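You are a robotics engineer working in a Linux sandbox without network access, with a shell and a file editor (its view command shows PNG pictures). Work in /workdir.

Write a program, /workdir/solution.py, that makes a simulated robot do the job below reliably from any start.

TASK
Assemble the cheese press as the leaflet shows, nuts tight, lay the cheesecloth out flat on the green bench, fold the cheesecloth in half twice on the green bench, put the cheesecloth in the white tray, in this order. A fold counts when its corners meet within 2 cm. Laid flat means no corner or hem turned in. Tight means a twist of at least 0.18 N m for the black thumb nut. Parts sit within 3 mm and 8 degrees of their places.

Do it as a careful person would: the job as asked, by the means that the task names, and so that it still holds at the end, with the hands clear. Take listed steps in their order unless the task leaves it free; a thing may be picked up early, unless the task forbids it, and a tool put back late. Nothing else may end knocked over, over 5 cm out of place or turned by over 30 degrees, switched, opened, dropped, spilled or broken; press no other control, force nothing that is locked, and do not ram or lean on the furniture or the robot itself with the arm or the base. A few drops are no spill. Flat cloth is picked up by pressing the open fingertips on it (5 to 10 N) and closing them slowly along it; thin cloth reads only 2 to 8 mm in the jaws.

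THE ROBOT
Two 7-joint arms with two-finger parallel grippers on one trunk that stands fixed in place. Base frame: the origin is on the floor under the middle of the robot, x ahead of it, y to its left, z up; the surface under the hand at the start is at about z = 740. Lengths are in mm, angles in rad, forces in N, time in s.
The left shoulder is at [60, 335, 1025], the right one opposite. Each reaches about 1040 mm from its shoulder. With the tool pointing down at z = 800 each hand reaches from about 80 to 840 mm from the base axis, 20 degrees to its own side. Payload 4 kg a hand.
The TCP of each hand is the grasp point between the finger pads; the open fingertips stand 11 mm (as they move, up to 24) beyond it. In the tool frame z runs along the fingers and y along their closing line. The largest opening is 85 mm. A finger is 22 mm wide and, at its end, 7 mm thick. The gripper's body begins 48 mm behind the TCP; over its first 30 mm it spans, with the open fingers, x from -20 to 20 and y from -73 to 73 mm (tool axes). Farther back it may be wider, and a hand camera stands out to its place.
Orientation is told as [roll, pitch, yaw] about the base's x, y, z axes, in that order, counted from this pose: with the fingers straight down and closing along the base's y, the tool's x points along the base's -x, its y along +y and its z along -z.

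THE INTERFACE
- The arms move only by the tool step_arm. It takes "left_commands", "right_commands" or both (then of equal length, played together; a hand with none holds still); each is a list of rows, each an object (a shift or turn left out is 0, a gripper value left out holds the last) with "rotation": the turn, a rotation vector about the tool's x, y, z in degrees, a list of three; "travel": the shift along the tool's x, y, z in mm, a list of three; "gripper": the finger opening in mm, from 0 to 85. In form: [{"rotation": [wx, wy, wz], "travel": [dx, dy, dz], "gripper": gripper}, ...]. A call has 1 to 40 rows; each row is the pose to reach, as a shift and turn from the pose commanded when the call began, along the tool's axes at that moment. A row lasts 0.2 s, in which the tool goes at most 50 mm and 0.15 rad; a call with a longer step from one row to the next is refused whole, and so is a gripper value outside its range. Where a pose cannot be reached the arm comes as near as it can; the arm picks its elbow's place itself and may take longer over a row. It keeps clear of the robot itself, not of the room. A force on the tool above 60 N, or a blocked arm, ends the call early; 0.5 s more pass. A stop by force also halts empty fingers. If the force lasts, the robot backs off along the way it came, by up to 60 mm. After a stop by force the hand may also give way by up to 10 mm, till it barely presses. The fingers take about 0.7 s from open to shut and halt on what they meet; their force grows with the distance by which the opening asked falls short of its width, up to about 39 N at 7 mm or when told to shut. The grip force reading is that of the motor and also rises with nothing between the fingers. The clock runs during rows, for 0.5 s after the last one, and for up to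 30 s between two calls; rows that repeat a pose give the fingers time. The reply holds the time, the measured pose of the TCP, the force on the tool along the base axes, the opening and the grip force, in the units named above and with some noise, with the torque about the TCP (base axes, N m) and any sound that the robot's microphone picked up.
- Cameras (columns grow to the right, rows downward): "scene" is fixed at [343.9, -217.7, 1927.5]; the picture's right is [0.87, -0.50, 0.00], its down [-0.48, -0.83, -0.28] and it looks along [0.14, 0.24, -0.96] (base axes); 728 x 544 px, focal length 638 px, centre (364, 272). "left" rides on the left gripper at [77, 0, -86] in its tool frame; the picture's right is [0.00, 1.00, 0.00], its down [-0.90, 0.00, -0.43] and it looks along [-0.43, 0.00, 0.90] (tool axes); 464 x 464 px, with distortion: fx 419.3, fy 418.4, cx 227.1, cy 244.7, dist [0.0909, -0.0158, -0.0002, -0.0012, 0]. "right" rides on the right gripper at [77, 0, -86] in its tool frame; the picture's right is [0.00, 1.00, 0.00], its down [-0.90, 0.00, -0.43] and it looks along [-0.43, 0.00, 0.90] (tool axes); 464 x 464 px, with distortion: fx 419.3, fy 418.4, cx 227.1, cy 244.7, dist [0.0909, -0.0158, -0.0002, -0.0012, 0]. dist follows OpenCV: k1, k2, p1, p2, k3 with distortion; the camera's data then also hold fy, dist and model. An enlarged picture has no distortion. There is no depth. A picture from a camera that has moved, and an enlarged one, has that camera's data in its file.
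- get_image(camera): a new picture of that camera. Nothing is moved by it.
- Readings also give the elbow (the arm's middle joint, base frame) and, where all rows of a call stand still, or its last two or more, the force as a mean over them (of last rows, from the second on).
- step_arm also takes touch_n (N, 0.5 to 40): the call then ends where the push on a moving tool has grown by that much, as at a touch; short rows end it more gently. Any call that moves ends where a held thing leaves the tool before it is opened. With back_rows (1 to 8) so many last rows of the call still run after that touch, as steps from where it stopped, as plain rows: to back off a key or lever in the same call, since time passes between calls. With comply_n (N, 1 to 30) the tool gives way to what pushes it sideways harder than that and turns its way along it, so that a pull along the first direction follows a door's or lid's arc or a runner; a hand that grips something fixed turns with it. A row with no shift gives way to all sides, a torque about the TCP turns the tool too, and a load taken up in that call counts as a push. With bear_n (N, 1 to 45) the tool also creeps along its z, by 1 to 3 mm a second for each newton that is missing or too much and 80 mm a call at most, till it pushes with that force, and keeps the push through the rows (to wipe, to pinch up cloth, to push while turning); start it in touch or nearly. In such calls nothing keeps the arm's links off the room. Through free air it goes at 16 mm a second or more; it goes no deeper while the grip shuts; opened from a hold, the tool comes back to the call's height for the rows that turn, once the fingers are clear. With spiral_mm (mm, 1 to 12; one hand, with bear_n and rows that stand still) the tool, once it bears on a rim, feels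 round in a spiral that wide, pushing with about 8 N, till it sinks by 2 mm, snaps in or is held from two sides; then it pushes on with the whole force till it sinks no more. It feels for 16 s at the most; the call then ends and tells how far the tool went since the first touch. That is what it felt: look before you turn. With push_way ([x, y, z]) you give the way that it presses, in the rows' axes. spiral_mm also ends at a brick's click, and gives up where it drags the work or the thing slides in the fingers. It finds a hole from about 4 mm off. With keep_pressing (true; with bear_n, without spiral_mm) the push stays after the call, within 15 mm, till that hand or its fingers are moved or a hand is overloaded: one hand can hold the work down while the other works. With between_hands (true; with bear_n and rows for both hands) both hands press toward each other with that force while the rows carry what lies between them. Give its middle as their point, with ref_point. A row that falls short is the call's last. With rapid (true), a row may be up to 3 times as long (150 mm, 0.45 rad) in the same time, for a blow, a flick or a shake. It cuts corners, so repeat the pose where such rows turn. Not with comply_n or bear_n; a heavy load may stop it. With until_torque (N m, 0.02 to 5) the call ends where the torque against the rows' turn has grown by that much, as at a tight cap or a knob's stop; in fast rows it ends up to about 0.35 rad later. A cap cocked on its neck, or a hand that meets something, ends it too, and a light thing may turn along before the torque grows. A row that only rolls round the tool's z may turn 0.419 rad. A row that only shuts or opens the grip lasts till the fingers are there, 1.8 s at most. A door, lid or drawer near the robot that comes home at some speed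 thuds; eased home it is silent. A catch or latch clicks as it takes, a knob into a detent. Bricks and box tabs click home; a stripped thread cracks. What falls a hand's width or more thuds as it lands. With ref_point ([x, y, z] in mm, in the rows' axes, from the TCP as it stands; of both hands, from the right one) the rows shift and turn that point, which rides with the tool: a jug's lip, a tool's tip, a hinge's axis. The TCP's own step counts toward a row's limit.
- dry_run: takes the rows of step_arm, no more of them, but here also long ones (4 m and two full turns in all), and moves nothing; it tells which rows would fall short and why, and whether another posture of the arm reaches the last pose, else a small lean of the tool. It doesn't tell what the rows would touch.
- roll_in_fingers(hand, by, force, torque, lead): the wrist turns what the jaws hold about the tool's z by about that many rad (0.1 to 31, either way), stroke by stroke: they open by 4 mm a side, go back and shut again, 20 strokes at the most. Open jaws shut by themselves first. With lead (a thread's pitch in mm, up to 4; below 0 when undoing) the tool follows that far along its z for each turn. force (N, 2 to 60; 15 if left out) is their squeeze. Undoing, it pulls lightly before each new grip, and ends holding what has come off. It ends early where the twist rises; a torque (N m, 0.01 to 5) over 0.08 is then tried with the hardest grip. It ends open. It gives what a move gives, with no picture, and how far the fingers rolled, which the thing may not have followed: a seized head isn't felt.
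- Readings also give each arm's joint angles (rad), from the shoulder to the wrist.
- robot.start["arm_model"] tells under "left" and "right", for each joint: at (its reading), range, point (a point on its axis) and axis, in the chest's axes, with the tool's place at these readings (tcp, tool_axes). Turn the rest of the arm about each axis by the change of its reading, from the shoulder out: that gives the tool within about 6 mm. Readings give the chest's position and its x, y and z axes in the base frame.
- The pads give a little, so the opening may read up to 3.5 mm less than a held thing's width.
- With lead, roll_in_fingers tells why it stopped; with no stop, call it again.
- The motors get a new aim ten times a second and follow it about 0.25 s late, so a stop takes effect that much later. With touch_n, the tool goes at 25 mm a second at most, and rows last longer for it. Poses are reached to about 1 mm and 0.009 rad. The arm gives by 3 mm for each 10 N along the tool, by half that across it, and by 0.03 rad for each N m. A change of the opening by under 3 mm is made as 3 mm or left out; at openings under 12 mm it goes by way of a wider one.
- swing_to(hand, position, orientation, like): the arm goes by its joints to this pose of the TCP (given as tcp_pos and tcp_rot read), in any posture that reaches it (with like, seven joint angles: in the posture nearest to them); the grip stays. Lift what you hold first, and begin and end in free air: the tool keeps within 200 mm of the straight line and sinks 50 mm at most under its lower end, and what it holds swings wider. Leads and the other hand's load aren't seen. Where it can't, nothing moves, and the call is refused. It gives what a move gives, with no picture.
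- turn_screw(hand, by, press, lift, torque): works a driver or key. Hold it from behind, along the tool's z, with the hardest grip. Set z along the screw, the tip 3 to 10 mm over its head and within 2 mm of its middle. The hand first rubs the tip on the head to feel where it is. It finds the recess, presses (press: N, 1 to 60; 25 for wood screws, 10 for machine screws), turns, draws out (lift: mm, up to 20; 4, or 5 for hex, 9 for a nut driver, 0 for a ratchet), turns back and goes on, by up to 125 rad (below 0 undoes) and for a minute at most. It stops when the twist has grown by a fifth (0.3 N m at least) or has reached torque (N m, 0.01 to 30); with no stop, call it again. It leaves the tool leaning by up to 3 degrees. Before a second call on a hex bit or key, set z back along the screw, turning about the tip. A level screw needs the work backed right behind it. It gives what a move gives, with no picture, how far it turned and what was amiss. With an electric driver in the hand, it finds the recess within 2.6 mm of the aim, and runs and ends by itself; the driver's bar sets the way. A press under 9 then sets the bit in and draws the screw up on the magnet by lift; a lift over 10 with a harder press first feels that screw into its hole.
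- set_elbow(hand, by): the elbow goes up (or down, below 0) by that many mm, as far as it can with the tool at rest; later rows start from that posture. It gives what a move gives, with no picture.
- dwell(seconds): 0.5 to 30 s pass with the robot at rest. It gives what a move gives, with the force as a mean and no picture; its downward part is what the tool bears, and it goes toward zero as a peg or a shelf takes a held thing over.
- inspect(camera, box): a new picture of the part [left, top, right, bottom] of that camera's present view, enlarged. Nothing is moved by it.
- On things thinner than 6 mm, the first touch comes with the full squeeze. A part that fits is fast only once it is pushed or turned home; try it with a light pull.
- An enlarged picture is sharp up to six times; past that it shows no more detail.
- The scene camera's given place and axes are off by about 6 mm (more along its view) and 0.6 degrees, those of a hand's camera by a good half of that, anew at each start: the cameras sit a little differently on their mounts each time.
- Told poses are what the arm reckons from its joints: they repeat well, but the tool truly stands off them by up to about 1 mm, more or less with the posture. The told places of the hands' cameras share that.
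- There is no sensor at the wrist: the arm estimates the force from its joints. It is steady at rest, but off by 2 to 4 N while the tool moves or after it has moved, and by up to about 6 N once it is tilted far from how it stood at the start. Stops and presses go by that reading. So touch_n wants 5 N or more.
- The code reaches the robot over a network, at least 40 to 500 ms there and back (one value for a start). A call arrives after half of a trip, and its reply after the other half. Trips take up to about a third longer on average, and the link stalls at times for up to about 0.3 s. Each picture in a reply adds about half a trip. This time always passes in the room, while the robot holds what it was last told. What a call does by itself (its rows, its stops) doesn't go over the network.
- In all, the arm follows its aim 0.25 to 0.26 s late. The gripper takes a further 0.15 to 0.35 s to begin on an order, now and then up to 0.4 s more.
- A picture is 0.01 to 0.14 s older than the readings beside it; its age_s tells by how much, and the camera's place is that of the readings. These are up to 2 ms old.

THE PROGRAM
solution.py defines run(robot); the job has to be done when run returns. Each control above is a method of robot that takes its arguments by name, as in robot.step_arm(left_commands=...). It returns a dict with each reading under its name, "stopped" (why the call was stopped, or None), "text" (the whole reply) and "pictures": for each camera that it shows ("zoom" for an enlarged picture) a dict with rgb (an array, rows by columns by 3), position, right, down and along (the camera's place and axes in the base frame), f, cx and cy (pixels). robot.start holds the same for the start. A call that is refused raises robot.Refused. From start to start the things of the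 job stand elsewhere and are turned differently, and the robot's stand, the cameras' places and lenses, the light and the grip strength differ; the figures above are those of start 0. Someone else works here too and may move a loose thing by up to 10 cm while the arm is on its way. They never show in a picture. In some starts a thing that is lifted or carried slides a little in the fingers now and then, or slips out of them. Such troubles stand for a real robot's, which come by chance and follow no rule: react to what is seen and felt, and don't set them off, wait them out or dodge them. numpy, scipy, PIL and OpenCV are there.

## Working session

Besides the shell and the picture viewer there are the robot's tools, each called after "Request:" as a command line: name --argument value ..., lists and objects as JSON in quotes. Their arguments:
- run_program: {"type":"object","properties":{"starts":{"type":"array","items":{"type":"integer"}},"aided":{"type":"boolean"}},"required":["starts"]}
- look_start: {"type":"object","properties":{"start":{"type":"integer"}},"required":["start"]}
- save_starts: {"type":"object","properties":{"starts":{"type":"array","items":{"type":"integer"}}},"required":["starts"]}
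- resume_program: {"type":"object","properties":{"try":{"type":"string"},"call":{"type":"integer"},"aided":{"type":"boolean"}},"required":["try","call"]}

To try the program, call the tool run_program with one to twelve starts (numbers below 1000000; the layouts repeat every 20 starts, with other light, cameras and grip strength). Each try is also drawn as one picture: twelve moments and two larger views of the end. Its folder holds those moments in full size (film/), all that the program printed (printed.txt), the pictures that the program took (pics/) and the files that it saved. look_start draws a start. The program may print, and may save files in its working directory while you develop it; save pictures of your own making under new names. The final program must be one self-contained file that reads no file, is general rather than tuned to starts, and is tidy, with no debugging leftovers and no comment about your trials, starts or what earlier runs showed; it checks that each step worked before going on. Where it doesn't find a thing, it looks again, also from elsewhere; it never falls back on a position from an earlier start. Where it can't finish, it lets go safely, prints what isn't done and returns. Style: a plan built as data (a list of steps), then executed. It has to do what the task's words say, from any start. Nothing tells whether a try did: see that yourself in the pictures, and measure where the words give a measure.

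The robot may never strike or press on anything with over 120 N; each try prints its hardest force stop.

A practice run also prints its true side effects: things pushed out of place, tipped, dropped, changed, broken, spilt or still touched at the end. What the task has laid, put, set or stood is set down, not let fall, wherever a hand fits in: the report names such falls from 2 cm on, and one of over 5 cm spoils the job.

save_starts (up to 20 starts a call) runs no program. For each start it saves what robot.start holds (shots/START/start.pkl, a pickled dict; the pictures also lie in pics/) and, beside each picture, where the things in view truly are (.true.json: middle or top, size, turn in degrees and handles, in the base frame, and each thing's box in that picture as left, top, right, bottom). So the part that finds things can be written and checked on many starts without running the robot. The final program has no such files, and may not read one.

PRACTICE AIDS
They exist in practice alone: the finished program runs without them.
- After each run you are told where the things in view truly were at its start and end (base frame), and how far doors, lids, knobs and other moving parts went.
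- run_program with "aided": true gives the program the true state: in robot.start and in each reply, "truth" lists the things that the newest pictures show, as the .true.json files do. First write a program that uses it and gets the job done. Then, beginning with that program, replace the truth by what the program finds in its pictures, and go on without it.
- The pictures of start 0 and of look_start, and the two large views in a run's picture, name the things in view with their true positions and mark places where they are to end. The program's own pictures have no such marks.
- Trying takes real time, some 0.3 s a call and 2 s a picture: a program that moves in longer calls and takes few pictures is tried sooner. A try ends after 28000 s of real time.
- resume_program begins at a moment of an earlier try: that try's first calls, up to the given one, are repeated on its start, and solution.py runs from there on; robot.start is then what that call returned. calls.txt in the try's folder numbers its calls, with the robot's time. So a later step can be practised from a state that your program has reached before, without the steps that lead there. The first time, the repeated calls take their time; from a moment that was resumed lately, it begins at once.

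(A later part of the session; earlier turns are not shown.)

```bash
cd /workdir; cat dev/20_vision.py dev/30_parts.py dev/35_job.py; cat dev/aid.py dev/trace.py dev/main_p6.py dev/build.sh dev/cs2.sh dev/grid.py dev/mock.py
```

```text
# ---------------------------------------------------------------- pictures

MOUNT_DOUBT = vec(3.0, 3.0, 4.0, 0.007, 0.007, 0.007)


class View:
    """A picture with its camera, whose axes are right, down and along. Blockers are shapes in the way."""

    def __init__(self, picture, mount=np.zeros(6), blockers=()):
        self.rgb = np.asarray(picture["rgb"])[..., :3]
        self.smooth = cv2.GaussianBlur(self.rgb.astype(np.float32), (0, 0), 0.7)
        self.blockers = list(blockers)
        axes = np.column_stack([picture["right"], picture["down"], picture["along"]])
        self.told = Frame(vec(*picture["position"]), Rotation.from_matrix(axes).as_matrix())
        self.focal = vec(picture["f"], picture.get("fy", picture["f"]))
        self.centre = vec(picture["cx"], picture["cy"])
        self.dist = np.resize(np.asarray(picture.get("dist", np.zeros(5)), float), 5)
        self.size = vec(self.rgb.shape[1], self.rgb.shape[0])
        self.camera = self.told
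        self.remount(mount)

    def remount(self, mount):
        """Sets how far the camera sits off its told place: a shift and a turn, in its own axes."""
        self.camera = self.told @ Frame(mount[:3], turned(mount[3:]))

    def distorted(self, xy):
        k1, k2, p1, p2, k3 = self.dist
        x, y = xy[..., 0], xy[..., 1]
        r2 = np.minimum(x * x + y * y, 2.0)
        gain = 1 + r2 * (k1 + r2 * (k2 + r2 * k3))
        return np.stack([x * gain + 2 * p1 * x * y + p2 * (r2 + 2 * x * x),
                         y * gain + p1 * (r2 + 2 * y * y) + 2 * p2 * x * y], -1)

    def pixels(self, points):
        local = self.camera.local(points)
        return self.distorted(local[..., :2] / np.maximum(local[..., 2:], 1.0)) * self.focal + self.centre

    def rays(self, pixels):
        seen = (np.asarray(pixels, float) - self.centre) / self.focal
        xy = seen.copy()
        for _ in range(5):
            xy += seen - self.distorted(xy)
        return np.concatenate([xy, np.ones_like(xy[..., :1])], -1) @ self.camera.R.T

    def on_level(self, pixels, z):
        rays = self.rays(pixels)
        return self.camera.p + rays * (z - self.camera.p[2]) / rays[..., 2:]

    def shows(self, pixels, margin=2):
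        return np.all((pixels >= margin) & (pixels <= self.size - 1 - margin), axis=-1)

    def tints(self, blur=1.0):
        """Redness, blueness and brightness as logarithms, so that a colour cast is a plain offset."""
        red, green, blue = cv2.split(np.log(cv2.GaussianBlur(self.rgb.astype(np.float32), (0, 0), blur) + 4))
        return cv2.merge([red - green, blue - green, green])

    def bench_tints(self, blur=1.0):
        """The tints less those of the bench, which is the least red of what the picture shows."""
        tints = self.tints(blur)
        return tints - np.median(tints[tints[..., 0] < np.percentile(tints[..., 0], 15)], axis=0)


def sample(image, pixels):
    """The image's values at these pixels, which may be an array of any shape."""
    flat = np.asarray(pixels, np.float32).reshape(-1, 2)
    padded = np.resize(flat, (-(-len(flat) // 256), 256, 2))
    values = cv2.remap(image, padded, None, cv2.INTER_LINEAR, borderMode=cv2.BORDER_REPLICATE)
    return values.reshape(-1, *image.shape[2:])[:len(flat)].reshape(*np.shape(pixels)[:-1], *image.shape[2:])


def cleaned(mask, size=3):
    disc = cv2.getStructuringElement(cv2.MORPH_ELLIPSE, (size, size))
    return cv2.morphologyEx(cv2.morphologyEx(mask.astype(np.uint8), cv2.MORPH_OPEN, disc), cv2.MORPH_CLOSE, disc)


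def contours_of(mask):
    found = cv2.findContours(mask.astype(np.uint8), cv2.RETR_EXTERNAL, cv2.CHAIN_APPROX_NONE)[0]
    return [c[:, 0].astype(float) for c in sorted(found, key=cv2.contourArea, reverse=True)]


def bench_area(tints, margin):
    """A mask of the bench with all that lies on it, widened by margin pixels."""
    green = cleaned((tints[..., 0] < 0.09) & (np.abs(tints[..., 1]) < 0.08), 5)
    outlines = [c for c in contours_of(green) if len(c) > 40]
    if not outlines:
        return np.ones_like(green)
    hull = cv2.convexHull(np.concatenate(outlines).astype(np.int32))
    area = cv2.fillConvexPoly(np.zeros_like(green), hull, 1)
    return cv2.polylines(area, [hull], True, 1, max(1, int(2 * margin)))


# ---------------------------------------------------------------- the things of the job

def ring(radius, z):
    return np.array([along(i * PI / 6) * radius + UP * z for i in range(12)])


ROD_X = 72.0
ROD_TOP = 140.0
RODS = [body for x in (-ROD_X, ROD_X) for body in (Round(3.9, 24.2, ROD_TOP, x), Round(6.9, 24.1, 24.2, x))]
BAR_HOLES = [Round(4.85, 0.2, 17.9, x) for x in (-ROD_X, ROD_X)]

BASE = Kind("base", Shape([Block((-99.6, -59.5, 3.2), (99.6, 59.5, 22.7)), Round(38.1, 22.7, 26.8), *RODS], face=22.7),
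            rest=BENCH, spread=118, patch=ring(50, 23), tint=(0.39, -0.16), period=PI)
HOOP = Kind("hoop", Shape([Round(43.1, 0.8, 51.6)], [Round(38.9, 0.8, 51.6)], face=51.6),
            rest=BENCH + 9, spread=45, patch=ring(41, 52), tint=(0.14, 0.18), tilt=0.2)
FOLLOWER = Kind("follower", Shape([Round(37.5, 0.2, 13.2), Round(15.9, 13.2, 70.0)], face=13.2, spacing=3.0),
                rest=BENCH + 9, spread=45, patch=ring(27, 13), tint=(0.42, -0.18), tilt=0.2)
BAR = Kind("bar", Shape([Block((-92.1, -15.1, 0.2), (92.1, 15.1, 17.9))], BAR_HOLES, face=17.9),
           rest=BENCH + 13, spread=95, patch=segment(vec(-60, 0, 18), vec(60, 0, 18), 10)[0], tint=(0.47, 0.03),
           tilt=0.65, period=PI)
NUT = Kind("nut", Shape([Round(15.9, 5.6, 16.4)], [Round(4.05, 5.6, 16.4)], face=16.4, spacing=2.5),
           rest=BENCH + 7, spread=18, patch=ring(10, 16), tint=(0.23, 0.14), tilt=0.7)
TRAY = Kind("tray", Shape([Block((-120, -120, 0), (120, 120, 30))], [Block((-117, -117, 4), (117, 117, 30))], face=30, spacing=8.0),
            rest=BENCH, spread=170, patch=ring(118, 30), tint=(0.17, 0.11), period=PI / 2)


# ---------------------------------------------------------------- what the robot knows

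GRID = 5.0
GROUND = np.stack(np.meshgrid(np.arange(200, 900, GRID), np.arange(-400, 600, GRID), BENCH, indexing="ij"), -1)[:, :, 0]


class Job:
    """The arms, the cameras and what has been found so far."""

    def __init__(self, robot):
        self.arms = Arms(robot)
        self.scene = View(self.arms.call("get_image", camera="scene")["pictures"]["scene"])
        self.mounts = {camera: np.zeros(6) for camera in ("scene", *HANDS)}
        self.landmarks = []
        self.overview = None
        self.base = None
        self.fitted = []
        self.loose_nuts = []
        self.carried = None
        self.wound = {-ROD_X: 0.0, ROD_X: 0.0}

    def look(self, hand):
        picture = self.arms.call("get_image", camera=hand)["pictures"][hand]
        return View(picture, self.mounts[hand], [(fingers(self.arms.gap(hand)), self.arms.tool(hand))])

    def zoom(self, centre, half_x, half_y):
        """An enlarged scene picture of this part of the bench."""
        corners = [at_height(centre, BENCH + 20) + vec(a * half_x, b * half_y, 0) for a in (-1, 1) for b in (-1, 1)]
        pixels = self.scene.pixels(np.array(corners))
        box = np.clip([*pixels.min(0), *pixels.max(0)], 0, [*self.scene.size] * 2)
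        reply = self.arms.call("inspect", camera="scene", box=[int(value) for value in box])
        return View(reply["pictures"]["zoom"], self.mounts["scene"])

    def survey(self):
        """Parks the arms and takes a picture of the whole bench."""
        self.arms.park()
        self.overview = View(self.arms.call("get_image", camera="scene")["pictures"]["scene"], self.mounts["scene"])
        return self.overview

    def add_landmark(self, seen, true):
        """Corrects the scene camera by a point that it showed at seen and a hand's camera at true."""
        self.scene.remount(self.mounts["scene"])
        self.landmarks.append((self.scene.pixels(seen), true))
        pixels, points = (np.array(part) for part in zip(*self.landmarks))

        def misses(mount):
            self.scene.remount(mount)
            return np.r_[(self.scene.pixels(points) - pixels).ravel() / 0.7, mount / (2 * MOUNT_DOUBT)]

        self.mounts["scene"] = least_squares(misses, np.zeros(6), x_scale=MOUNT_DOUBT, loss="soft_l1").x
        self.scene.remount(self.mounts["scene"])

    def room(self, also_free=None):
        """For each place of GROUND, how far it is from all but bare bench; below zero where it is covered."""
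        pixels = self.overview.pixels(GROUND)
        tints = sample(self.overview.bench_tints(2.0), pixels)
        bare = (tints[..., 0] < 0.17) & (np.abs(tints[..., 1] + 0.02) < 0.1)
        if also_free is not None:
            bare |= sample(also_free, pixels) > 0
        bare = np.pad(cleaned(bare & self.overview.shows(pixels)), 1)
        return GRID * (ndimage.distance_transform_edt(bare) - ndimage.distance_transform_edt(1 - bare))[1:-1, 1:-1]

    def free_spot(self, footprint):
        """A level frame on bare bench in the left hand's easy reach, with room for these (x, radius) discs."""
        room = self.room()
        distance = np.linalg.norm((GROUND - shoulder("left"))[..., :2], axis=-1)
        awkward = 0.5 * np.maximum(np.abs(distance - 470) - 170, 0) + 0.01 * distance
        for rod in rods_of(self.base):
            awkward += np.maximum(125 - np.linalg.norm(GROUND - rod, axis=-1), 0)
        choices = []
        for yaw in np.arange(12) * PI / 12:
            spare = np.min([ndimage.shift(room, -along(yaw)[:2] * x / GRID, order=0) - radius for x, radius in footprint], axis=0)
            rating = np.minimum(spare, 20) - awkward
            choices.append((rating.max(), GROUND.reshape(-1, 3)[rating.argmax()], yaw))
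        _, place, yaw = max(choices, key=lambda choice: choice[0])
        return Frame(place, about_z(yaw))
import pickle
from PIL import Image
np.set_printoptions(precision=1,suppress=True,linewidth=200)
def proj(c,P):
    d=np.asarray(P,float)-c['position']; z=d@c['along']
    return np.stack([c['cx']+c['f']*(d@c['right'])/z,c['cy']+c['f']*(d@c['down'])/z],-1)
def things(T):
    if isinstance(T,dict): T=T.get('scene',T)
    if isinstance(T,dict): T=T['things']
    return T
def thing(r,n):
    return [t for t in things(r['truth']) if t['name']==n]
_k=[0]
def snap(g,name,c,half=220,z=760):
    sc=g.robot.start['pictures']['scene'] if 'scene' in g.robot.start['pictures'] else SC[0]
    P=np.array([[c[0]+a*half,c[1]+b*half,z] for a in(-1,1) for b in(-1,1)]); u=proj(sc,P)
    box=np.clip([*u.min(0),*u.max(0)],0,[728,544,728,544])
    r=g.call('inspect',camera='scene',box=[int(x) for x in box])
    _k[0]+=1; Image.fromarray(r['pictures']['zoom']['rgb']).save(f's{_k[0]:02d}_{name}.png')
    return r
SC=[None]
def hsnap(g,name,h):
    r=g.call('get_image',camera=h)
    _k[0]+=1; Image.fromarray(r['pictures'][h]['rgb']).save(f's{_k[0]:02d}_{name}.png')
    return r
def state(g,tag,hands=HANDS):
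    print(tag,'t',g.reading['time_s'],*[f"{h[0]}: {g.tool(h).p} F{g.force(h)} gap {g.gap(h)} grip {g.reading[h+'_grasp_force']}" for h in hands], g.reading['stopped'] or '')
import os,re
def startno():
    m=re.search(r'start(\d+)',os.getcwd()); return int(m.group(1)) if m else -1
def cloth(r):
    c=thing(r,'cheesecloth')
    if not c: print('no cloth'); return None
    c=c[0]; print('   cloth',np.array(c['own_corners']).astype(int).tolist(),'top',c['top_z'],'open',c['lies_open']); return np.array(c['own_corners'])
import builtins
_log=open('log.txt','a')
def print(*a,**k):
    builtins.print(*a,file=_log,**k); _log.flush()
_call=Arms.call
def _logged(self,name,**k):
    try: r=_call(self,name,**k)
    except Trouble as e:
        print('  !!',e); raise
    self.ncall=getattr(self,'ncall',0)+1
    if 'left_tcp_pos' in r:
        extra=[l for l in r['text'].split('\n') if not re.match(r'(left_|right_|chest|time_s|(left|right) joints allow)',l)]
        extra=[l.split('; the commanded')[0] for l in extra if 'as much as was asked' not in l and 'amount asked' not in l and not l.startswith('picture')]
        if extra: print(f'  #{self.ncall} {name}:',' | '.join(extra)[:400])
        if any('short' in l for l in extra): print('     q',np.array(r['left_joint angles']).round(2).tolist(),np.array(r['right_joint angles']).round(2).tolist())
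    return r
Arms.call=_logged
import functools,traceback,time
def fmt(v):
    if isinstance(v,Frame): return f"F{v.p.round(1)}y{math.degrees(v.yaw):.1f}t{math.degrees(v.tilt):.1f}"
    if isinstance(v,Pose): return f"P{v.p.round(1)}y{v.yaw:.2f}l{norm(v.lean):.2f}"
    if isinstance(v,(Part,)): return v.kind.name
    if isinstance(v,Kind): return v.name
    if isinstance(v,(float,np.floating)): return f'{v:.2f}'
    if isinstance(v,(tuple,list)): return '('+', '.join(fmt(x) for x in v[:4])+')'
    if isinstance(v,(Job,View,Arms,dict)): return '.'
    return str(v)[:60]
J=[None]
def save(name,im):
    _k[0]+=1; Image.fromarray(im).save(f's{_k[0]:03d}_{name}.jpg',quality=90)
def draw(name,view,items):
    im=cv2.resize(view.rgb,None,fx=1.5,fy=1.5,interpolation=cv2.INTER_CUBIC)
    for shape,fr in items:
        for u in visible_edges(view,shape,fr)[1]: cv2.circle(im,(int(((u[0]+.5)*1.5-.5)*16),int(((u[1]+.5)*1.5-.5)*16)),20,(0,255,255),-1,cv2.LINE_AA,4)
    save(name,im)
def traced(name,after=None,owner=None,quiet=False):
    f=getattr(owner,name) if owner else globals()[name]
    @functools.wraps(f)
    def w(*a,**k):
        try: r=f(*a,**k)
        except Trouble as e:
            print(f'{name} TROUBLE {e}'); raise
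        x=after(r,*a,**k) if after else ''
        if not quiet: print(f"[{J[0].arms.reading['time_s']:.0f}s #{J[0].arms.ncall}] {name}({','.join(fmt(v) for v in a if fmt(v)!='.')}) -> {fmt(r)} {x or ''}")
        return r
    setattr(owner,name,w) if owner else globals().__setitem__(name,w)
_init=Job.__init__
def _i(self,robot): _init(self,robot); J[0]=self; self.arms.ncall=0
Job.__init__=_i
def _keep(name,o):
    if os.environ.get('KEEP','1')=='1': pickle.dump(o,open(f'k{_k[0]:03d}_{name}.pkl','wb'))
_look=Job.look
def _lk(self,hand):
    v=_look(self,hand); return v
traced('find_nearby',lambda r,v,k,*a: draw('near_'+k.name,v,[(k.shape,r[0])]))
traced('find_from_afar')
traced('sight_base',lambda r,j,v,**k: (draw('base',v,[(BASE.shape,j.base)]), f'{fmt(j.base)} a={agreement([v],BASE.shape,j.base):.2f}')[1])
def _sh(r,j,v):
    b=v.blockers.pop(); draw('held',v,[b]); a=agreement([v],*b); v.blockers.append(b); return f'{fmt(j.carried[1])} axis{np.degrees(j.carried[1].R[:2,2])} a={a:.2f}'
traced('sight_held',_sh)
traced('find_base',lambda r,j: f"{fmt(j.base)} mount {j.mounts['left'][:3]} {np.degrees(j.mounts['left'][3:]).round(2).tolist()}")
traced('take',lambda r,j,*a: f"held {fmt(j.carried[1])} gap {j.arms.gap('left')}")
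traced('set_down'); traced('check_seat',lambda r,j,p,x: r[0] is not None and f'off {(j.base@Frame(vec(x,0,p.seat))).local(r[0].p)}')
traced('lower',lambda r,a,h,*x,**k:f'{a.tool(h).p}',Arms); traced('settle',lambda r,a,h,p:f'err {a.tool(h).p-p.p}',Arms)

traced('turn_nut',lambda r,j,*a: f"{j.arms.joints('left')}"); traced('steady_base',lambda r,j: f"{j.arms.tool('right').p} {j.arms.force('right')}"); traced('bring_in_reach'); traced('recover')
PLAN=[Step("find base",find_base),Step("reach",bring_in_reach),Step("hoop",install,(HOOP_PART,)),Step("follower",install,(FOLLOWER_PART,)),Step("bar",install,(BAR_PART,)),
 Step("nut 1",install,(NUT_PART,-ROD_X)),Step("nut 2",install,(NUT_PART,ROD_X)),Step("tighten",tighten_nuts)]
def run(robot):
    job=Job(robot)
    for st in PLAN[:-1]:
        print('=====',st.name,job.arms.ncall)
        if not attempt(job,st): print('GAVE UP'); break
    job.survey()
    if 'truth' in job.arms.reading: print(job.arms.reading['truth'])
#!/bin/bash
# usage: build.sh [dev mains...]  -> solution.py
cd /workdir
cat dev/[1-9][0-9]_*.py "$@" > solution.py && python3 -m py_compile solution.py
#!/bin/bash
for d in $(ls -d /workdir/runs/$1* | sort -V); do echo "## $(basename $d) $(grep -v '   cloth' $d/log.txt | awk '/^F1|^TROUBLE/{f=1} f||!/^ g /' | grep -v 'stops so far[^|]*$\|^ *q ' | cut -c1-${2:-110} | tr '\n' ';' | sed 's/  */ /g; s/, /,/g') $(grep -A12 Traceback $d/printed.txt | tail -4)"; done
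import sys,glob,os,numpy as np,cv2
from PIL import Image
runs,pats,w=sys.argv[1].split(','),sys.argv[2].split(','),int(sys.argv[3]) if len(sys.argv)>3 else 220
only=sys.argv[4].split(',') if len(sys.argv)>4 else None
rows=[]
for run in runs:
  for d in sorted(glob.glob(f'/workdir/runs/{run}_start*'),key=lambda d:int(d.split('start')[1].split('_')[0])):
    if only and d.split('start')[1] not in only: continue
    fs=sorted(f for p in pats for f in glob.glob(f'{d}/{p}'))
    ims=[cv2.resize(np.array(Image.open(f).convert('RGB')),(w,w),interpolation=cv2.INTER_AREA) for f in fs]
    if ims: cv2.putText(ims[0],d.split('start')[1],(3,18),0,.6,(255,0,255),2); rows.append(ims)
n=max(map(len,rows)); per=max(1,int(os.environ.get('PER',n)))
rows=[r[i:i+per] for r in rows for i in range(0,len(r),per)]; n=min(n,per)
Image.fromarray(np.vstack([np.hstack(r+[np.zeros((w,w,3),np.uint8)]*(n-len(r))) for r in rows])).save('/workdir/v/a.png')
import pickle,json,glob,sys,os,runpy,copy,numpy as np
from scipy.spatial.transform import Rotation as Rt
FD=np.diag([-1.,1,-1])
class Robot:
    class Refused(Exception): pass
    def __init__(s,n):
        s.start=pickle.load(open(f'/workdir/shots/{n}/start.pkl','rb'))
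        T=json.load(open(sorted(glob.glob(f'/workdir/shots/{n}/pics/*scene*.true.json'))[0])); s.start['truth']=T if isinstance(T,list) else T['things']
        s.r={k:v for k,v in s.start.items() if k!='pictures'}; s.r['text']=''; s.r['stopped']=None; s.n=0
    def rep(s,**p): s.n+=1; return {**copy.deepcopy({k:v for k,v in s.r.items() if k!='arm_model'}),'pictures':p}
    def step_arm(s,**k):
        for h in('left','right'):
            R=k.get(h+'_commands')
            if not R: continue
            assert len(R)<=40
            p=np.array(s.r[h+'_tcp_pos']); M=Rt.from_euler('xyz',s.r[h+'_tcp_rot']).as_matrix()@FD; lt=np.zeros(3); lr=Rt.identity()
            for r in R:
                t=np.array(r['travel']); q=Rt.from_rotvec(np.radians(r['rotation']))
                if np.linalg.norm(t-lt)>50.01 or (q*lr.inv()).magnitude()>.4191 or np.linalg.norm((q*lr.inv()).as_rotvec()[:2])>.1501: print('LONG ROW',h,t-lt,(q*lr.inv()).magnitude())
                lt,lr=t,q
                if 'gripper' in r: assert 0<=r['gripper']<=85; s.r[h+'_finger_gap']=max(3,r['gripper'])
            s.r[h+'_tcp_pos']=(p+M@lt).tolist(); s.r[h+'_tcp_rot']=Rt.from_matrix(M@lr.as_matrix()@FD).as_euler('xyz').tolist(); s.j(h)
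        return s.rep()
    def j(s,h):
        sd=1 if h=='left' else -1; p=s.r[h+'_tcp_pos']; y=s.r[h+'_tcp_rot'][2]-np.pi-np.arctan2(p[1]-335*sd,p[0]-60)
        s.r[h+'_joint angles']=[0,.5,0,1.4,0,1.3,-sd*((y+np.pi)%(2*np.pi)-np.pi)]
    def swing_to(s,hand,position,orientation,like=None):
        s.r[hand+'_tcp_pos']=position; s.r[hand+'_tcp_rot']=orientation; s.j(hand); return s.rep()
    def get_image(s,camera): return s.rep(**{camera:s.start['pictures'][camera]})
    def inspect(s,camera,box): return s.rep(zoom=s.start['pictures'][camera])
    def __getattr__(s,n): return lambda **k:s.rep()
for a in sys.argv[1:]:
    d=f'/tmp/mock_start{a}'; os.system(f'rm -rf {d}; mkdir {d}'); os.chdir(d); R=Robot(2)
    runpy.run_path('/workdir/solution.py')['run'](R)
    L=open('log.txt').read().strip().split('\n') if os.path.exists('log.txt') else ['']
    print(a,'calls',R.n,L[-1][:100])
```

```bash
cd /workdir; cat dev/40_press.py
```

```text
# ---------------------------------------------------------------- the press: finding things

@dataclass(eq=False)
class Part:
    """A part of the press and how it is handled. Heights are counted from its underside.

    The fingers close on width, aside from its axis, with their tips at the height tips. In the base's frame
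    it meets its guide at the height mouth and ends at the height seat. It may hang askew in the hand by slack.
    """
    kind: Kind
    width: float
    aside: float
    tips: float
    mouth: float
    seat: float
    slack: float
    footprint: tuple

    @property
    def opening(self):
        return self.width + 20


HOOP_PART = Part(HOOP, width=4.3, aside=41, tips=29, mouth=29, seat=23, slack=0.06, footprint=((0, 55),))
FOLLOWER_PART = Part(FOLLOWER, width=32, aside=0, tips=45, mouth=75, seat=29, slack=0.06, footprint=((0, 50),))
BAR_PART = Part(BAR, width=30, aside=0, tips=2, mouth=ROD_TOP, seat=99, slack=0.11,
                footprint=((-80, 25), (-45, 25), (0, 42), (45, 25), (80, 25)))
NUT_PART = Part(NUT, width=32, aside=0, tips=5, mouth=ROD_TOP, seat=124, slack=0.12, footprint=((0, 42),))
NUT_RUN = 36.0
NUT_PITCH = 1.25
NUT_TORQUE = 0.35
PRESS_AREA = vec(520, 200, BENCH), 420


def over(point, height, yaw=None):
    """The left hand's pose above a point."""
    yaw = easy_yaw("left", point) if yaw is None else yaw
    return within_reach("left", Pose(at_height(point, height), yaw))


def look_from(job, pose, **options):
    job.arms.travel("left", pose, **options)
    return job.look("left")


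def with_press(job, view):
    """Tells the view which parts already stand on the base."""
    view.blockers += [(part.kind.shape, job.base @ Frame(vec(x, 0, part.seat))) for part, x in job.fitted]
    return view


def sight_base(job, view, slack=1.0):
    """Corrects the base's place by this picture. Returns whether it shows the base there."""
    frame = fit([view], BASE.shape, job.base, vec(slack, slack, 0.1, 1e-4, 1e-4, slack / 120), (4 + 3 * slack, 5, 4, 3, 2, 2))
    choices = [(frame, agreement([view], BASE.shape, frame) + 0.05)]
    if choices[0][1] < 0.55:
        choices.append(find_nearby(view, BASE, job.base, 25))
    frame, rating = max(choices, key=lambda choice: choice[1])
    if rating > 0.5:
        job.base = Frame(at_height(frame.p, BENCH), about_z(frame.yaw))
    return rating > 0.5


def find_base(job):
    """Finds the base from afar and then from above. The first time, this also calibrates the cameras."""
    for seen in find_from_afar(job.survey(), BASE, *PRESS_AREA)[:2]:
        centre = easy_yaw("left", seen.p)
        view = look_from(job, over(seen.p + along(centre) * -20, 965))
        view.blockers += [(part.kind.shape, seen @ Frame(vec(x, 0, part.seat))) for part, x in job.fitted]
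        frame, rating = find_nearby(view, BASE, seen, 45)
        if rating < 0.35:
            continue
        if job.base is None:
            views = [view] + [look_from(job, over(frame.p - along(yaw) * 20, height, yaw), height=945)
                              for yaw, height in ((centre + 2.1, 945), (centre - 2.1, 965))]
            frame = fit(views, BASE.shape, frame, vec(8, 8, 0.3, 1e-3, 1e-3, 0.1), (14, 10, 6, 4, 3, 2, 2), job.mounts["left"])
            if agreement(views, BASE.shape, frame) < 0.55:
                job.mounts["left"][:] = 0
                continue
            for x in (-ROD_X, ROD_X):
                job.add_landmark(seen.place(vec(x, 0, 23)), frame.place(vec(x, 0, 23)))
        elif wrap(frame.yaw - job.base.yaw) ** 2 > (PI / 2) ** 2:
            frame = frame @ Frame(np.zeros(3), about_z(PI))
        job.base = frame
        return
    raise Trouble("the base was not found")


def inspect_press(job, x=0.0):
    """A picture of the press from above the place x, with the base's place checked."""
    for _ in range(2):
        spot = job.base.place(vec(x, 0, 0))
        yaw = nearest_yaw(job.base.yaw + PI / 2, easy_yaw("left", spot), PI)
        view = with_press(job, look_from(job, over(spot + along(yaw) * -15, 960, yaw), height=950))
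        if sight_base(job, view, slack=3.0):
            return view
        find_base(job)
    raise Trouble("the base cannot be made out")


def rods_of(base):
    return [base.place(vec(x, 0, 0)) for x in (-ROD_X, ROD_X)]


def bring_in_reach(job):
    """Slides the bare base, held by its round boss, till the left hand can stand upright over both rods."""
    def range_of(base):
        return max(norm((rod - shoulder("left"))[:2]) for rod in rods_of(base))

    if range_of(job.base) < 688:
        return
    arms = job.arms
    away = at_height(job.base.p - shoulder("left"), 0)
    shift = unit(away) * min(0.0, 666 - norm(away))
    for turn in np.linspace(0, wrap(heading(away) + PI / 2 - job.base.yaw, PI), 13):
        if range_of(Frame(job.base.p + shift, about_z(job.base.yaw + turn))) < 676:
            break
    yaw = nearest_yaw(job.base.yaw + PI / 4, easy_yaw("left", job.base.p) - turn / 2, PI / 2)
    grasp = within_reach("left", Pose(job.base.p + UP * (23 + fingertip(85)), yaw))
    arms.travel("left", within_reach("left", grasp.shifted(UP * 130)), grip=85)
    arms.move("left", grasp.shifted(UP * 15), speed=100)
    arms.lower("left", grasp.p[2] - 3)
    arms.move("left", arms.aim["left"].shifted(UP * (fingertip(76) - fingertip(85) + 0.7)), grip=85)
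    arms.grip("left", 0)
    if arms.gap("left") > 70:
        arms.move("left", Pose(arms.aim["left"].p + shift, yaw + turn, grasp.lean), speed=40)
    arms.grip("left", 85)
    arms.move("left", within_reach("left", arms.aim["left"].shifted(UP * 140)), speed=120)
    find_base(job)
    if range_of(job.base) > 692:
        raise Trouble("the base is still out of reach")


def elbow_room(job, pose, opening):
    """The least distance of the hand from the base's rods, and of its fingers from the loose nuts."""
    def flat(points):
        return pose.frame.local(np.array([at_height(point, pose.p[2]) for point in points]).reshape(-1, 3))[:, :2]

    hand = [((77, 0), 34), ((0, 0), 48), ((0, 48), 30), ((0, -48), 30)]
    room = [norm(rod - centre) - radius for rod in flat(rods_of(job.base)) for centre, radius in hand]
    nuts = [nut for nut in flat([nut.p for nut in job.loose_nuts]) if norm(nut) > 22]
    return min(room + [norm(nut - (0, side * (opening / 2 + 4))) - 24 for nut in nuts for side in (-1, 1)])


def grasp_for(job, part, frame):
    """The pose in which the left hand takes a part that lies at frame."""
    axis, easy, lean = frame.R[:, 2], easy_yaw("left", frame.p), np.zeros(3)
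    if part.kind.period:
        choices = [(frame.yaw + turn, shift) for turn in (0, PI) for shift in (0, -30, 30)]
        lean = swing(UP, axis) * 0.4 * (frame.tilt > part.slack)
    elif frame.tilt > part.slack:
        choices = [(heading(axis) + turn, 0) for turn in (0, PI)]
    else:
        choices = [(easy + turn * PI / 6, 0) for turn in range(-4, 5)]
    rated = []
    for yaw, shift in choices:
        pinched = frame.place(vec(shift, 0, part.tips + 6)) + along(yaw + PI / 2) * part.aside
        pose = Pose(pinched + turned(lean) @ UP * (fingertip(part.width) - 6), nearest_yaw(yaw, easy), lean)
        twist = abs(pose.yaw - easy)
        rated.append((min(elbow_room(job, pose, part.opening), 6) - twist - 0.2 * abs(shift) - 100 * (twist > 2.6), pose))
    return within_reach("left", max(rated, key=lambda item: item[0])[1])


def home_in(job, part, guess):
    """Follows a part with the hand's camera till the hand stands over its grasp. Returns its frame, or None."""
    frame, last = guess, None
    for looks in range(4):
        grasp = grasp_for(job, part, frame)
        if looks and norm((grasp.p - last.p)[:2]) < 8 and abs(grasp.yaw - last.yaw) < 0.25:
            return frame
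        if looks == 3:
            return None
        height = grasp.p[2] + 45 + part.kind.spread
        view = look_from(job, over(grasp.p - along(grasp.yaw) * 0.2 * part.kind.spread, height, grasp.yaw),
                         height=height if looks else TRAVEL_Z, grip=85)
        frame, rating = find_nearby(view, part.kind, frame, 30)
        if rating < 0.5:
            return None
        last = grasp


def find_part(job, part):
    """Finds a loose part and leaves the left hand above it."""
    def loose(kind):
        found = find_from_afar(job.overview, kind, *PRESS_AREA)
        taken = [job.scene.pixels(job.base.place(vec(x, 0, other.seat + other.kind.shape.face))) for other, x in job.fitted]
        return [frame for frame in found
                if all(norm(job.scene.pixels(frame.place(UP * kind.shape.face)) - pixel) > 9 for pixel in taken)]

    job.survey()
    job.loose_nuts = loose(NUT)[:2]
    for seen in loose(part.kind)[:4]:
        frame = home_in(job, part, seen)
        if frame is not None:
            top = UP * part.kind.shape.face
            if frame.tilt < part.slack and norm((frame.p - seen.p)[:2]) < 12:
                job.add_landmark(job.scene.on_level(job.scene.pixels(seen.place(top)), frame.place(top)[2]), frame.place(top))
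            return frame
    raise Trouble(f"no loose {part.kind.name} was found")


# ---------------------------------------------------------------- the press: putting parts in place

def take(job, part, frame):
    """Picks the part up, and notes where it sits in the tool's frame."""
    arms = job.arms
    grasp = grasp_for(job, part, frame)
    arms.move("left", grasp.shifted(UP * 45), grasp.shifted(UP * 30), grip=part.opening)
    short = arms.lower("left", grasp.p[2])
    if short > 9:
        raise Trouble(f"something is in the way of the fingers at the {part.kind.name}")
    if short > 1.5:
        arms.move("left", arms.aim["left"].shifted(UP * 2))
    arms.grip("left", 0)
    if not part.width - 3.5 < arms.gap("left") < part.width + 7:
        raise Trouble(f"the fingers missed the {part.kind.name}")
    job.carried = part, arms.tool("left").inverse() @ frame
    if arms.move("left", arms.aim["left"].shifted(UP * 30), speed=80) or arms.gap("left") < part.width - 3.5:
        raise Trouble(f"the {part.kind.name} slipped")


def let_go(job, part):
    job.arms.grip("left", part.opening)
    job.carried = None
    job.arms.move("left", within_reach("left", job.arms.aim["left"].shifted(UP * 45)), speed=120)


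def pose_for(held, target):
    """The left hand's pose that brings the part, held so, to target."""
    return Pose.of(target @ held.inverse(), easy_yaw("left", target.p))


def upright(held):
    """The frame of a round part, turned about its own axis so that its x lies along the tool's."""
    axis = held.R[:, 2]
    ahead = unit(vec(-1, 0, 0) + axis * axis[0])
    return Frame(held.p, np.column_stack([ahead, np.cross(axis, ahead), axis]))


def set_down(job):
    """Stands the carried part on a free spot of the bench. Returns about where it is then."""
    part, held = job.carried
    spot = job.free_spot(part.footprint)
    yaw = nearest_yaw(spot.yaw, easy_yaw("left", spot.p), PI)
    held = upright(held)
    level = pose_for(held, Frame(spot.p, about_z(yaw)))
    pose = Pose(level.p, yaw, level.lean * min(1.0, 0.2 / max(norm(level.lean), 0.2)))
    pose = within_reach("left", pose.shifted(spot.p - (pose.frame @ held).p))
    job.arms.travel("left", pose.shifted(UP * 22))
    job.arms.lower("left", pose.p[2] - 4, touch=6)
    let_go(job, part)
    return Frame(spot.p, about_z(yaw))


def fetch(job, part, frame=None):
    """Gets the part square into the hand. One that lies tilted or awkwardly is first stood on the bench."""
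    for _ in range(3):
        frame = frame or find_part(job, part)
        take(job, part, frame)
        if job.carried[1].tilt < part.slack:
            return
        frame = home_in(job, part, set_down(job))
    raise Trouble(f"the {part.kind.name} does not lie level")


def sight_held(job, view):
    """Measures how the carried part sits in the hand now."""
    part, held = job.carried
    tool = job.arms.tool("left")
    tilt = 0.015 if part is NUT_PART else 0.05
    doubt = vec(2, 2, 1.5, tilt, tilt, 0.02 if part.kind.period else 1e-3)
    frames = [fit([view], part.kind.shape, tool @ Frame(held.p + vec(x, 0, z), held.R), doubt, (12, 9, 6, 4, 3, 2, 2))
              for x, z in ((0, 0), (3, 0), (-3, 0), (0, 4))]
    ratings = [agreement([view], part.kind.shape, frame) - 0.005 * norm(tool.local(frame.p) - held.p) for frame in frames]
    frame = frames[int(np.argmax(ratings))]
    job.carried = part, upright(tool.inverse() @ frame)
    view.blockers.append((part.kind.shape, frame))
    if max(ratings) < 0.35 or job.carried[1].tilt > 2 * part.slack:
        raise Trouble(f"the {part.kind.name} has shifted in the fingers")


def insert(job, part, x):
    """Lowers the carried part onto its seat at the place x along the base, and lets go."""
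    arms = job.arms

    def pose_at(height):
        place = job.base.place(vec(x, 0, height))
        yaw = nearest_yaw(job.base.yaw + (PI / 2 if part is NUT_PART else 0), easy_yaw("left", place), PI)
        return pose_for(upright(job.carried[1]), Frame(place, about_z(yaw)))

    for attempt in range(2):
        view = look_from(job, within_reach("left", pose_at(part.mouth + 25)), height=pose_at(ROD_TOP + 25).p[2])
        sight_held(job, view)
        if sight_base(job, with_press(job, view)):
            break
        if attempt:
            raise Trouble("the base cannot be made out")
        find_base(job)
    arms.settle("left", pose_at(part.mouth + 5))
    floor, speed = pose_at(part.seat).p[2] - 4, 10 if part is NUT_PART else 25
    short = arms.lower("left", floor, speed=speed)
    if short > 7.5:
        arms.play({"left": [arms.aim["left"]] * 2}, bear_n=10, spiral_mm=3)
        short = arms.lower("left", floor, touch=9, speed=speed)
    if part is NUT_PART:
        sight_held(job, job.look("left"))
        short = (arms.tool("left") @ job.carried[1]).p[2] - (BENCH + part.seat - 4)
    if short > 14:
        arms.move("left", pose_at(part.mouth + 10), speed=60)
        raise Trouble(f"the {part.kind.name} does not go in")
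    job.fitted.append((part, x))
    let_go(job, part)


def check_seat(job, part, x):
    """Looks at the part's seat. Returns the part's frame if it lies askew there, and whether it sits right."""
    view = inspect_press(job, x)
    view.blockers.pop(1 + job.fitted.index((part, x)))
    seat, shape = job.base @ Frame(vec(x, 0, part.seat)), part.kind.shape
    doubt = vec(1.5, 1.5, 2, 0.01, 0.01, 0.01 if part.kind.period else 1e-3)
    if part is NUT_PART:
        frames = [fit([view], shape, Frame(seat.p + UP * rise), doubt) for rise in (-7, 0, 7)]
        return None, max(agreement([view], shape, frame) for frame in frames) > 0.5
    level = fit([view], shape, seat, doubt)
    frame, rating = find_nearby(view, part.kind, seat, 25)
    if agreement([view], shape, level) > max(0.45, rating - 0.06):
        frame = level
    elif rating < 0.57:
        return None, False
    off = seat.local(frame.p)
    return frame, norm(off[:2]) < 2.7 and abs(off[2]) < 3.5 and frame.tilt < 0.06


def install(job, part, x=0.0):
    """Puts a part on the press and checks that it sits there. One left askew on its seat is put in anew."""
    frame = None
    for _ in range(3):
        if (part, x) not in job.fitted:
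            fetch(job, part, frame)
            insert(job, part, x)
        frame, seated = check_seat(job, part, x)
        if seated:
            return
        job.fitted.remove((part, x))
    raise Trouble(f"the {part.kind.name} does not sit right")


# ---------------------------------------------------------------- the press: the nuts

def steady_base(job):
    """Holds the base down with the right hand's fingertips, so that it cannot turn with a nut."""
    arms = job.arms
    inspect_press(job)
    corners = [job.base.place(vec(x, y, 23)) for x in (-84, 84) for y in (-46, 46)]
    spot = min(corners, key=lambda corner: norm(corner - shoulder("right")))
    back = unit(at_height(shoulder("right") - spot, 0))
    pose = Pose(spot + back * 15.6 + UP * 21.6, easy_yaw("right", spot), 1.05 * np.cross(UP, back))
    arms.move("left", within_reach("left", arms.aim["left"].at(1010)))
    arms.travel("right", pose.shifted(back * 70 + UP * 70), grip=0)
    arms.move("right", pose.shifted(UP * 12), pose.shifted(UP * 3), speed=100)
    arms.press_down({"right": [arms.aim["right"]] * 6}, 25, keep_pressing=True)
    if norm(arms.tool("right").p - pose.p) > 9:
        raise Trouble("the right hand did not come to rest on the base")


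def release_base(job):
    arms = job.arms
    arms.resync("right")
    lifted = arms.aim["right"].shifted(UP * 12)
    arms.move("right", lifted, lifted.shifted(UP * 20 - 90 * lifted.frame.R[:, 2]), speed=100)


def turn_nut(job, x):
    """Screws a nut some way down its rod. Returns whether it has come tight on the bar."""
    arms = job.arms
    sunk = min(job.wound[x], NUT_RUN) * NUT_PITCH / (2 * PI)
    grasp = job.base.place(vec(x, 0, NUT_PART.seat - sunk + NUT_PART.tips + fingertip(NUT_PART.width)))
    arms.travel("left", Pose(grasp + UP * 35, easy_yaw("left", grasp)), height=940, grip=NUT_PART.opening - 8)
    arms.settle("left", Pose(grasp, easy_yaw("left", grasp)))
    reply = arms.call("roll_in_fingers", hand="left", by=float(np.clip(NUT_RUN - job.wound[x], 5, 15)),
                      torque=NUT_TORQUE, lead=NUT_PITCH)
    arms.resync("left")
    let_go(job, NUT_PART)
    if "nothing" in (reply["stopped"] or ""):
        raise Trouble("the fingers missed the nut")
    job.wound[x] += reply["fingers rolled"]
    return "torque asked for" in (reply["stopped"] or "") and job.wound[x] > NUT_RUN - 12


def tighten_nuts(job):
    """Screws the two nuts down by turns, so that the bar stays level, till both are tight."""
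    steady_base(job)
    tight = [False]
    for x in (-ROD_X, ROD_X) * 8:
        tight.append(turn_nut(job, x))
        if all(tight[-2:]):
            release_base(job)
            if not all(check_seat(job, NUT_PART, x)[1] for x in job.wound):
                raise Trouble("a nut is not on its rod")
            return
    raise Trouble("the nuts do not come tight")
```

```bash
cd /workdir; cat dev/25_models.py
```

```text
# ---------------------------------------------------------------- shapes, and fitting them to pictures

@dataclass
class Round:
    """An upright cylinder in a thing's own frame."""
    radius: float
    bottom: float
    top: float
    x: float = 0.0

    def holds(self, points, margin):
        inside = np.hypot(points[..., 0] - self.x, points[..., 1]) < self.radius + margin
        return inside & (points[..., 2] > self.bottom - margin) & (points[..., 2] < self.top + margin)

    def edges(self, eye, spacing):
        """Points on the two rims and on the outline as seen from eye, with the edges' directions."""
        angles = np.linspace(0, 2 * PI, max(14, int(2 * PI * self.radius / spacing)), endpoint=False)
        out = np.column_stack([np.cos(angles), np.sin(angles), 0 * angles])
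        lines = [(vec(self.x, 0, z) + out * self.radius, np.cross(UP, out)) for z in (self.bottom, self.top)]
        toward = at_height(eye, 0) - vec(self.x, 0, 0)
        if norm(toward) > self.radius:
            for sign in (-1, 1):
                foot = along(heading(toward) + sign * math.acos(self.radius / norm(toward))) * self.radius
                lines.append(segment(foot + vec(self.x, 0, self.bottom), foot + vec(self.x, 0, self.top), spacing))
        return lines


@dataclass
class Block:
    """A box between two corners in a thing's own frame."""
    low: tuple
    high: tuple

    def holds(self, points, margin):
        return np.all((points > vec(*self.low) - margin) & (points < vec(*self.high) + margin), axis=-1)

    def edges(self, eye, spacing):
        corners = [vec(x, y, z) for x in (self.low[0], self.high[0]) for y in (self.low[1], self.high[1])
                   for z in (self.low[2], self.high[2])]
        return [segment(corners[i], corners[i | bit], spacing) for i in range(8) for bit in (1, 2, 4) if not i & bit]


def segment(a, b, spacing):
    count = max(1, int(norm(b - a) / spacing))
    return a + np.outer((np.arange(count) + 0.5) / count, b - a), np.tile(unit(b - a), (count, 1))


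@dataclass
class Shape:
    """Solids less holes. Its chief edges lie at the height face; spacing is that of the points on its edges."""
    solids: list
    holes: list = field(default_factory=list)
    face: float = 0.0
    spacing: float = 4.0

    def hides(self, points, eye):
        rays = eye - points
        rays /= np.linalg.norm(rays, axis=1, keepdims=True)
        way = points[:, None] + rays[:, None] * np.r_[1:10:1.5, 10:70:3, 70:150:6][:, None]
        inside = np.any([solid.holds(way, -0.15) for solid in self.solids], axis=0)
        for hole in self.holes:
            inside &= ~hole.holds(way, 0.15)
        return inside.any(axis=1)

    def edges(self, eye):
        lines = [line for body in self.solids + self.holes for line in body.edges(eye, self.spacing)]
        points, directions = (np.concatenate(part) for part in zip(*lines))
        seen = ~self.hides(points, eye)
        return points[seen], directions[seen]


def fingertip(gap):
    """How far the fingertips stand beyond the TCP at this opening."""
    return float(np.interp(gap, [0, 20, 40, 60, 85], [24.3, 23.8, 22.2, 18.8, 11.0]))


def fingers(gap):
    """The fingers and their knuckles in the tool's frame, a little too large."""
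    inner, tip = gap / 2 - 1, fingertip(gap) + 1
    spans = [(12, inner, inner + 13, -40, tip), (16, inner + 2, inner + 22, -50, tip - 30), (21, inner, 80, -70, tip - 45)]
    return Shape([Block((-x, min(s * a, s * b), low), (x, max(s * a, s * b), high))
                  for x, a, b, low, high in spans for s in (-1, 1)])


def visible_edges(view, shape, frame):
    """The edge points that the picture should show: in the thing's frame, as pixels, and the pixels' normals."""
    points, directions = shape.edges(frame.local(view.camera.p))
    pixels = view.pixels(frame.place(points))
    keep = view.shows(pixels, 3)
    for other, place in view.blockers:
        keep[keep] = ~other.hides(place.local(frame.place(points[keep])), place.local(view.camera.p))
    ahead = view.pixels(frame.place(points + directions * 0.5)) - pixels
    length = np.linalg.norm(ahead, axis=1)
    keep &= length > 0.35 * np.median(length)
    return points[keep], pixels[keep], ahead[keep][:, ::-1] * vec(-1, 1) / length[keep, None]


def nearest_edges(view, pixels, normals, reach):
    """How far along each normal the picture has an edge, and how clear that is, from 0 to 1."""
    steps = np.arange(-reach - 1, reach + 1.01, 0.5)
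    line = pixels[:, None] + normals[:, None] * steps[:, None]
    colours = sum(sample(view.smooth, line + (normals[:, ::-1] * vec(-s, s))[:, None]) for s in (-1.2, 0, 1.2)) / 3
    slope = np.linalg.norm(colours[:, 2:] - colours[:, :-2], axis=-1)
    contrast = slope / (np.linalg.norm(colours[:, 1:-1], axis=-1) + 35)
    before, here, after = slope[:, :-2], slope[:, 1:-1], slope[:, 2:]
    clear = ((here >= before) & (here > after)) * contrast[:, 1:-1] ** 2 / (contrast[:, 1:-1] ** 2 + 0.025 ** 2)
    offsets = steps[2:-2] + 0.25 * (after - before) / np.maximum(2 * here - before - after, 1e-6)
    best = np.arange(len(pixels)), np.argmax(clear * np.exp(-(steps[2:-2] / reach) ** 2), axis=1)
    return np.clip(offsets[best], -reach, reach), clear[best]


def agreement(views, shape, frame):
    """The share of the shape's visible edges that the pictures bear out."""
    marks = []
    for view in views:
        _, pixels, normals = visible_edges(view, shape, frame)
        if len(pixels):
            offsets, clear = nearest_edges(view, pixels, normals, 2)
            marks.extend(clear * np.exp(-(offsets / 1.3) ** 2))
    return float(np.sum(marks)) / max(len(marks), 25)


def fit(views, shape, start, doubt, reaches=(6, 4, 3, 2, 2), mount=None):
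    """Moves the shape from start till its edges lie on the pictures' edges.

    doubt is how far start may be off, as a shift and a turn. If a mount is given, it is refined in place.
    """
    scale = np.r_[doubt, [] if mount is None else MOUNT_DOUBT]
    state = np.r_[np.zeros(6), [] if mount is None else mount] / scale

    def placed(values):
        if mount is not None:
            mount[:] = (values * scale)[6:]
            for view in views:
                view.remount(mount)
        return start.nudged(values * scale)

    def misses(values):
        frame = placed(values)
        return np.concatenate([np.sum((view.pixels(frame.place(points)) - goals) * normals, axis=1)
                               for view, points, goals, normals, _ in matches])

    for reach in reaches:
        matches = []
        for view in views:
            points, pixels, normals = visible_edges(view, shape, placed(state))
            if len(points):
                offsets, clear = nearest_edges(view, pixels, normals, reach)
                matches.append((view, points, pixels + normals * offsets[:, None], normals, clear))
        if not matches:
            break
        clear = np.concatenate([match[-1] for match in matches])
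        miss = misses(state)
        slopes = np.column_stack([(misses(state + step) - miss) / 0.01 for step in np.eye(len(state)) * 0.01])
        change = np.zeros(len(state))
        for width in (reach, reach / 2, reach / 3, reach / 3):
            weighted = slopes.T * clear / (1 + ((miss + slopes @ change) / width) ** 2) / reach
            change = -np.linalg.solve(weighted @ slopes + np.eye(len(state)), weighted @ miss + state)
        state = state + change
    return placed(state)


@dataclass
class Kind:
    """A kind of rigid thing: about where its origin rests, how far it spreads and how much it may lie tilted.

    period is the turn after which it looks the same (0 if it is round); tint is its colour at the points patch.
    """
    name: str
    shape: Shape
    rest: float
    spread: float
    patch: np.ndarray
    tint: tuple
    tilt: float = 0.0
    period: float = 0.0

    def yaws(self, middle, half_range):
        return middle + np.arange(-half_range, half_range + 1e-6, 4 / self.spread) if self.period else [0.0]

    def tilts(self):
        if self.period:
            return [vec(roll, 0, 0) for roll in np.unique(self.tilt * np.linspace(-1, 1, 7))]
        return [np.zeros(3)] + [along(way * PI / 4) * tilt for way in range(8) for tilt in np.arange(self.tilt, 0.1, -0.33)]

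    def doubt(self, level=False):
        loose = self.tilt > 0 and not level
        tilt = 0.25 if loose else 0.002
        return vec(6, 6, 5 if loose else 0.3, tilt, tilt, 0.08 if self.period else 0.001)


class Scan:
    """A picture laid flat on the level of a thing's chief edges, for trying the thing at many places."""

    def __init__(self, view, kind, centre, reach, step, likeness=None):
        self.view, self.kind, self.step = view, kind, step
        self.centre = centre + UP * kind.shape.face
        self.reach, self.margin = int(reach / step), int((kind.spread + 25) / step)
        ticks = np.arange(-self.reach - self.margin, self.reach + self.margin + 1) * step
        pixels = view.pixels(self.centre + np.stack(np.meshgrid(ticks, ticks, 0.0, indexing="ij"), -1)[:, :, 0])
        blur = max(0.3, 0.4 * step * view.focal[0] / norm(view.camera.p - self.centre))
        flat = np.log(sample(cv2.GaussianBlur(view.smooth, (0, 0), blur), pixels) + 20)
        across, down = (cv2.Sobel(flat, cv2.CV_32F, a, 1 - a, scale=1 / 8) for a in (0, 1))
        slopes = [np.linalg.norm(across * math.cos(a) + down * math.sin(a), axis=-1) for a in np.arange(12) * PI / 12]
        weight = view.shows(pixels) / (np.hypot(slopes[0], slopes[6]) + 0.04)
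        self.edges = [cv2.GaussianBlur(np.maximum(slopes[i] - slopes[i - 6], 0) * weight, (0, 0), 0.6) for i in range(12)]
        self.likeness = None if likeness is None else sample(likeness, pixels)

    def flattened(self, points):
        return (self.view.on_level(self.view.pixels(points), self.centre[2]) - self.centre)[:, :2]

    def mean_over(self, maps, spots):
        side = 2 * self.reach + 1
        cells = np.clip(np.rint(spots / self.step).astype(int) + self.margin, 0, 2 * self.margin)
        return sum(image[i:i + side, j:j + side] for image, (i, j) in zip(maps, cells)) / len(cells)

    def peaks(self, turn, count):
        """The best places for the thing in this posture, as (score, frame)."""
        shape = self.kind.shape
        frame = Frame(self.centre - turn @ UP * shape.face, turn)
        points, directions = shape.edges(frame.local(self.view.camera.p))
        chief = np.abs(points[:, 2] - shape.face) < 25
        spots = self.flattened(frame.place(points[chief]))
        ahead = self.flattened(frame.place(points[chief] + directions[chief])) - spots
        ways = np.rint(np.arctan2(ahead[:, 1], ahead[:, 0]) * 12 / PI + 6).astype(int) % 12
        scores = self.mean_over([self.edges[way] for way in ways], spots)
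        if self.likeness is not None:
            patch = self.flattened(frame.place(self.kind.patch))
            scores = scores * self.mean_over([self.likeness] * len(patch), patch)
        cells = np.argwhere(scores == ndimage.maximum_filter(scores, 7))
        cells = cells[np.argsort(-scores[tuple(cells.T)])[:count]]
        return [(scores[tuple(cell)], Frame(frame.p + vec(*(cell - self.reach) * self.step, 0), turn)) for cell in cells]


def distinct(rated, apart):
    """The frames of (rating, frame) pairs, the best first, without those too near a better one."""
    kept = []
    for _, frame in sorted(rated, key=lambda item: -item[0]):
        if all(norm(frame.p - other.p) > apart for other in kept):
            kept.append(frame)
    return kept


def find_from_afar(view, kind, centre, reach):
    """Places on the bench where the scene camera may show such a thing, the likeliest first."""
    tints = view.bench_tints()
    off_colour = np.hypot((tints[..., 0] - kind.tint[0]) / 0.14, (tints[..., 1] - kind.tint[1]) / 0.1)
    overhang = 0.5 * (kind.rest + kind.shape.face - BENCH) * view.focal[0] / norm(view.camera.p - centre)
    likeness = ((0.2 + np.exp(-0.5 * off_colour ** 2)) * bench_area(tints, overhang)).astype(np.float32)
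    scan = Scan(view, kind, at_height(centre, kind.rest), reach, 2.5, likeness)
    rated = []
    for rough in distinct([peak for yaw in kind.yaws(0, kind.period / 2) for peak in scan.peaks(about_z(yaw), 8)], 10)[:12]:
        frame = fit([view], kind.shape, rough, kind.doubt(level=True), (3, 2, 2))
        colour = float(np.mean(sample(likeness, view.pixels(frame.place(kind.patch)))))
        rated.append((agreement([view], kind.shape, frame) * min(1.0, colour + 0.1), frame))
    return distinct([item for item in rated if item[0] > 0.35], 25)


def find_nearby(view, kind, guess, reach):
    """The best placement of a thing within reach of guess in a hand's picture, and how well it agrees."""
    scan = Scan(view, kind, guess.p, reach, 1.0 if kind.spread < 50 else 1.5)
    peaks = [peak for yaw in kind.yaws(guess.yaw, 0.13) for tilt in kind.tilts()
             for peak in scan.peaks(about_z(yaw) @ turned(tilt), 1)]
    frames = [fit([view], kind.shape, rough, kind.doubt(), (7, 5, 4, 3, 2, 2))
              for _, rough in sorted(peaks, key=lambda peak: -peak[0])[:12]]
    rated = [(frame, agreement([view], kind.shape, frame)) for frame in frames]
    return max(rated, key=lambda item: item[1] - 0.4 * min(item[0].tilt, 0.1))
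```

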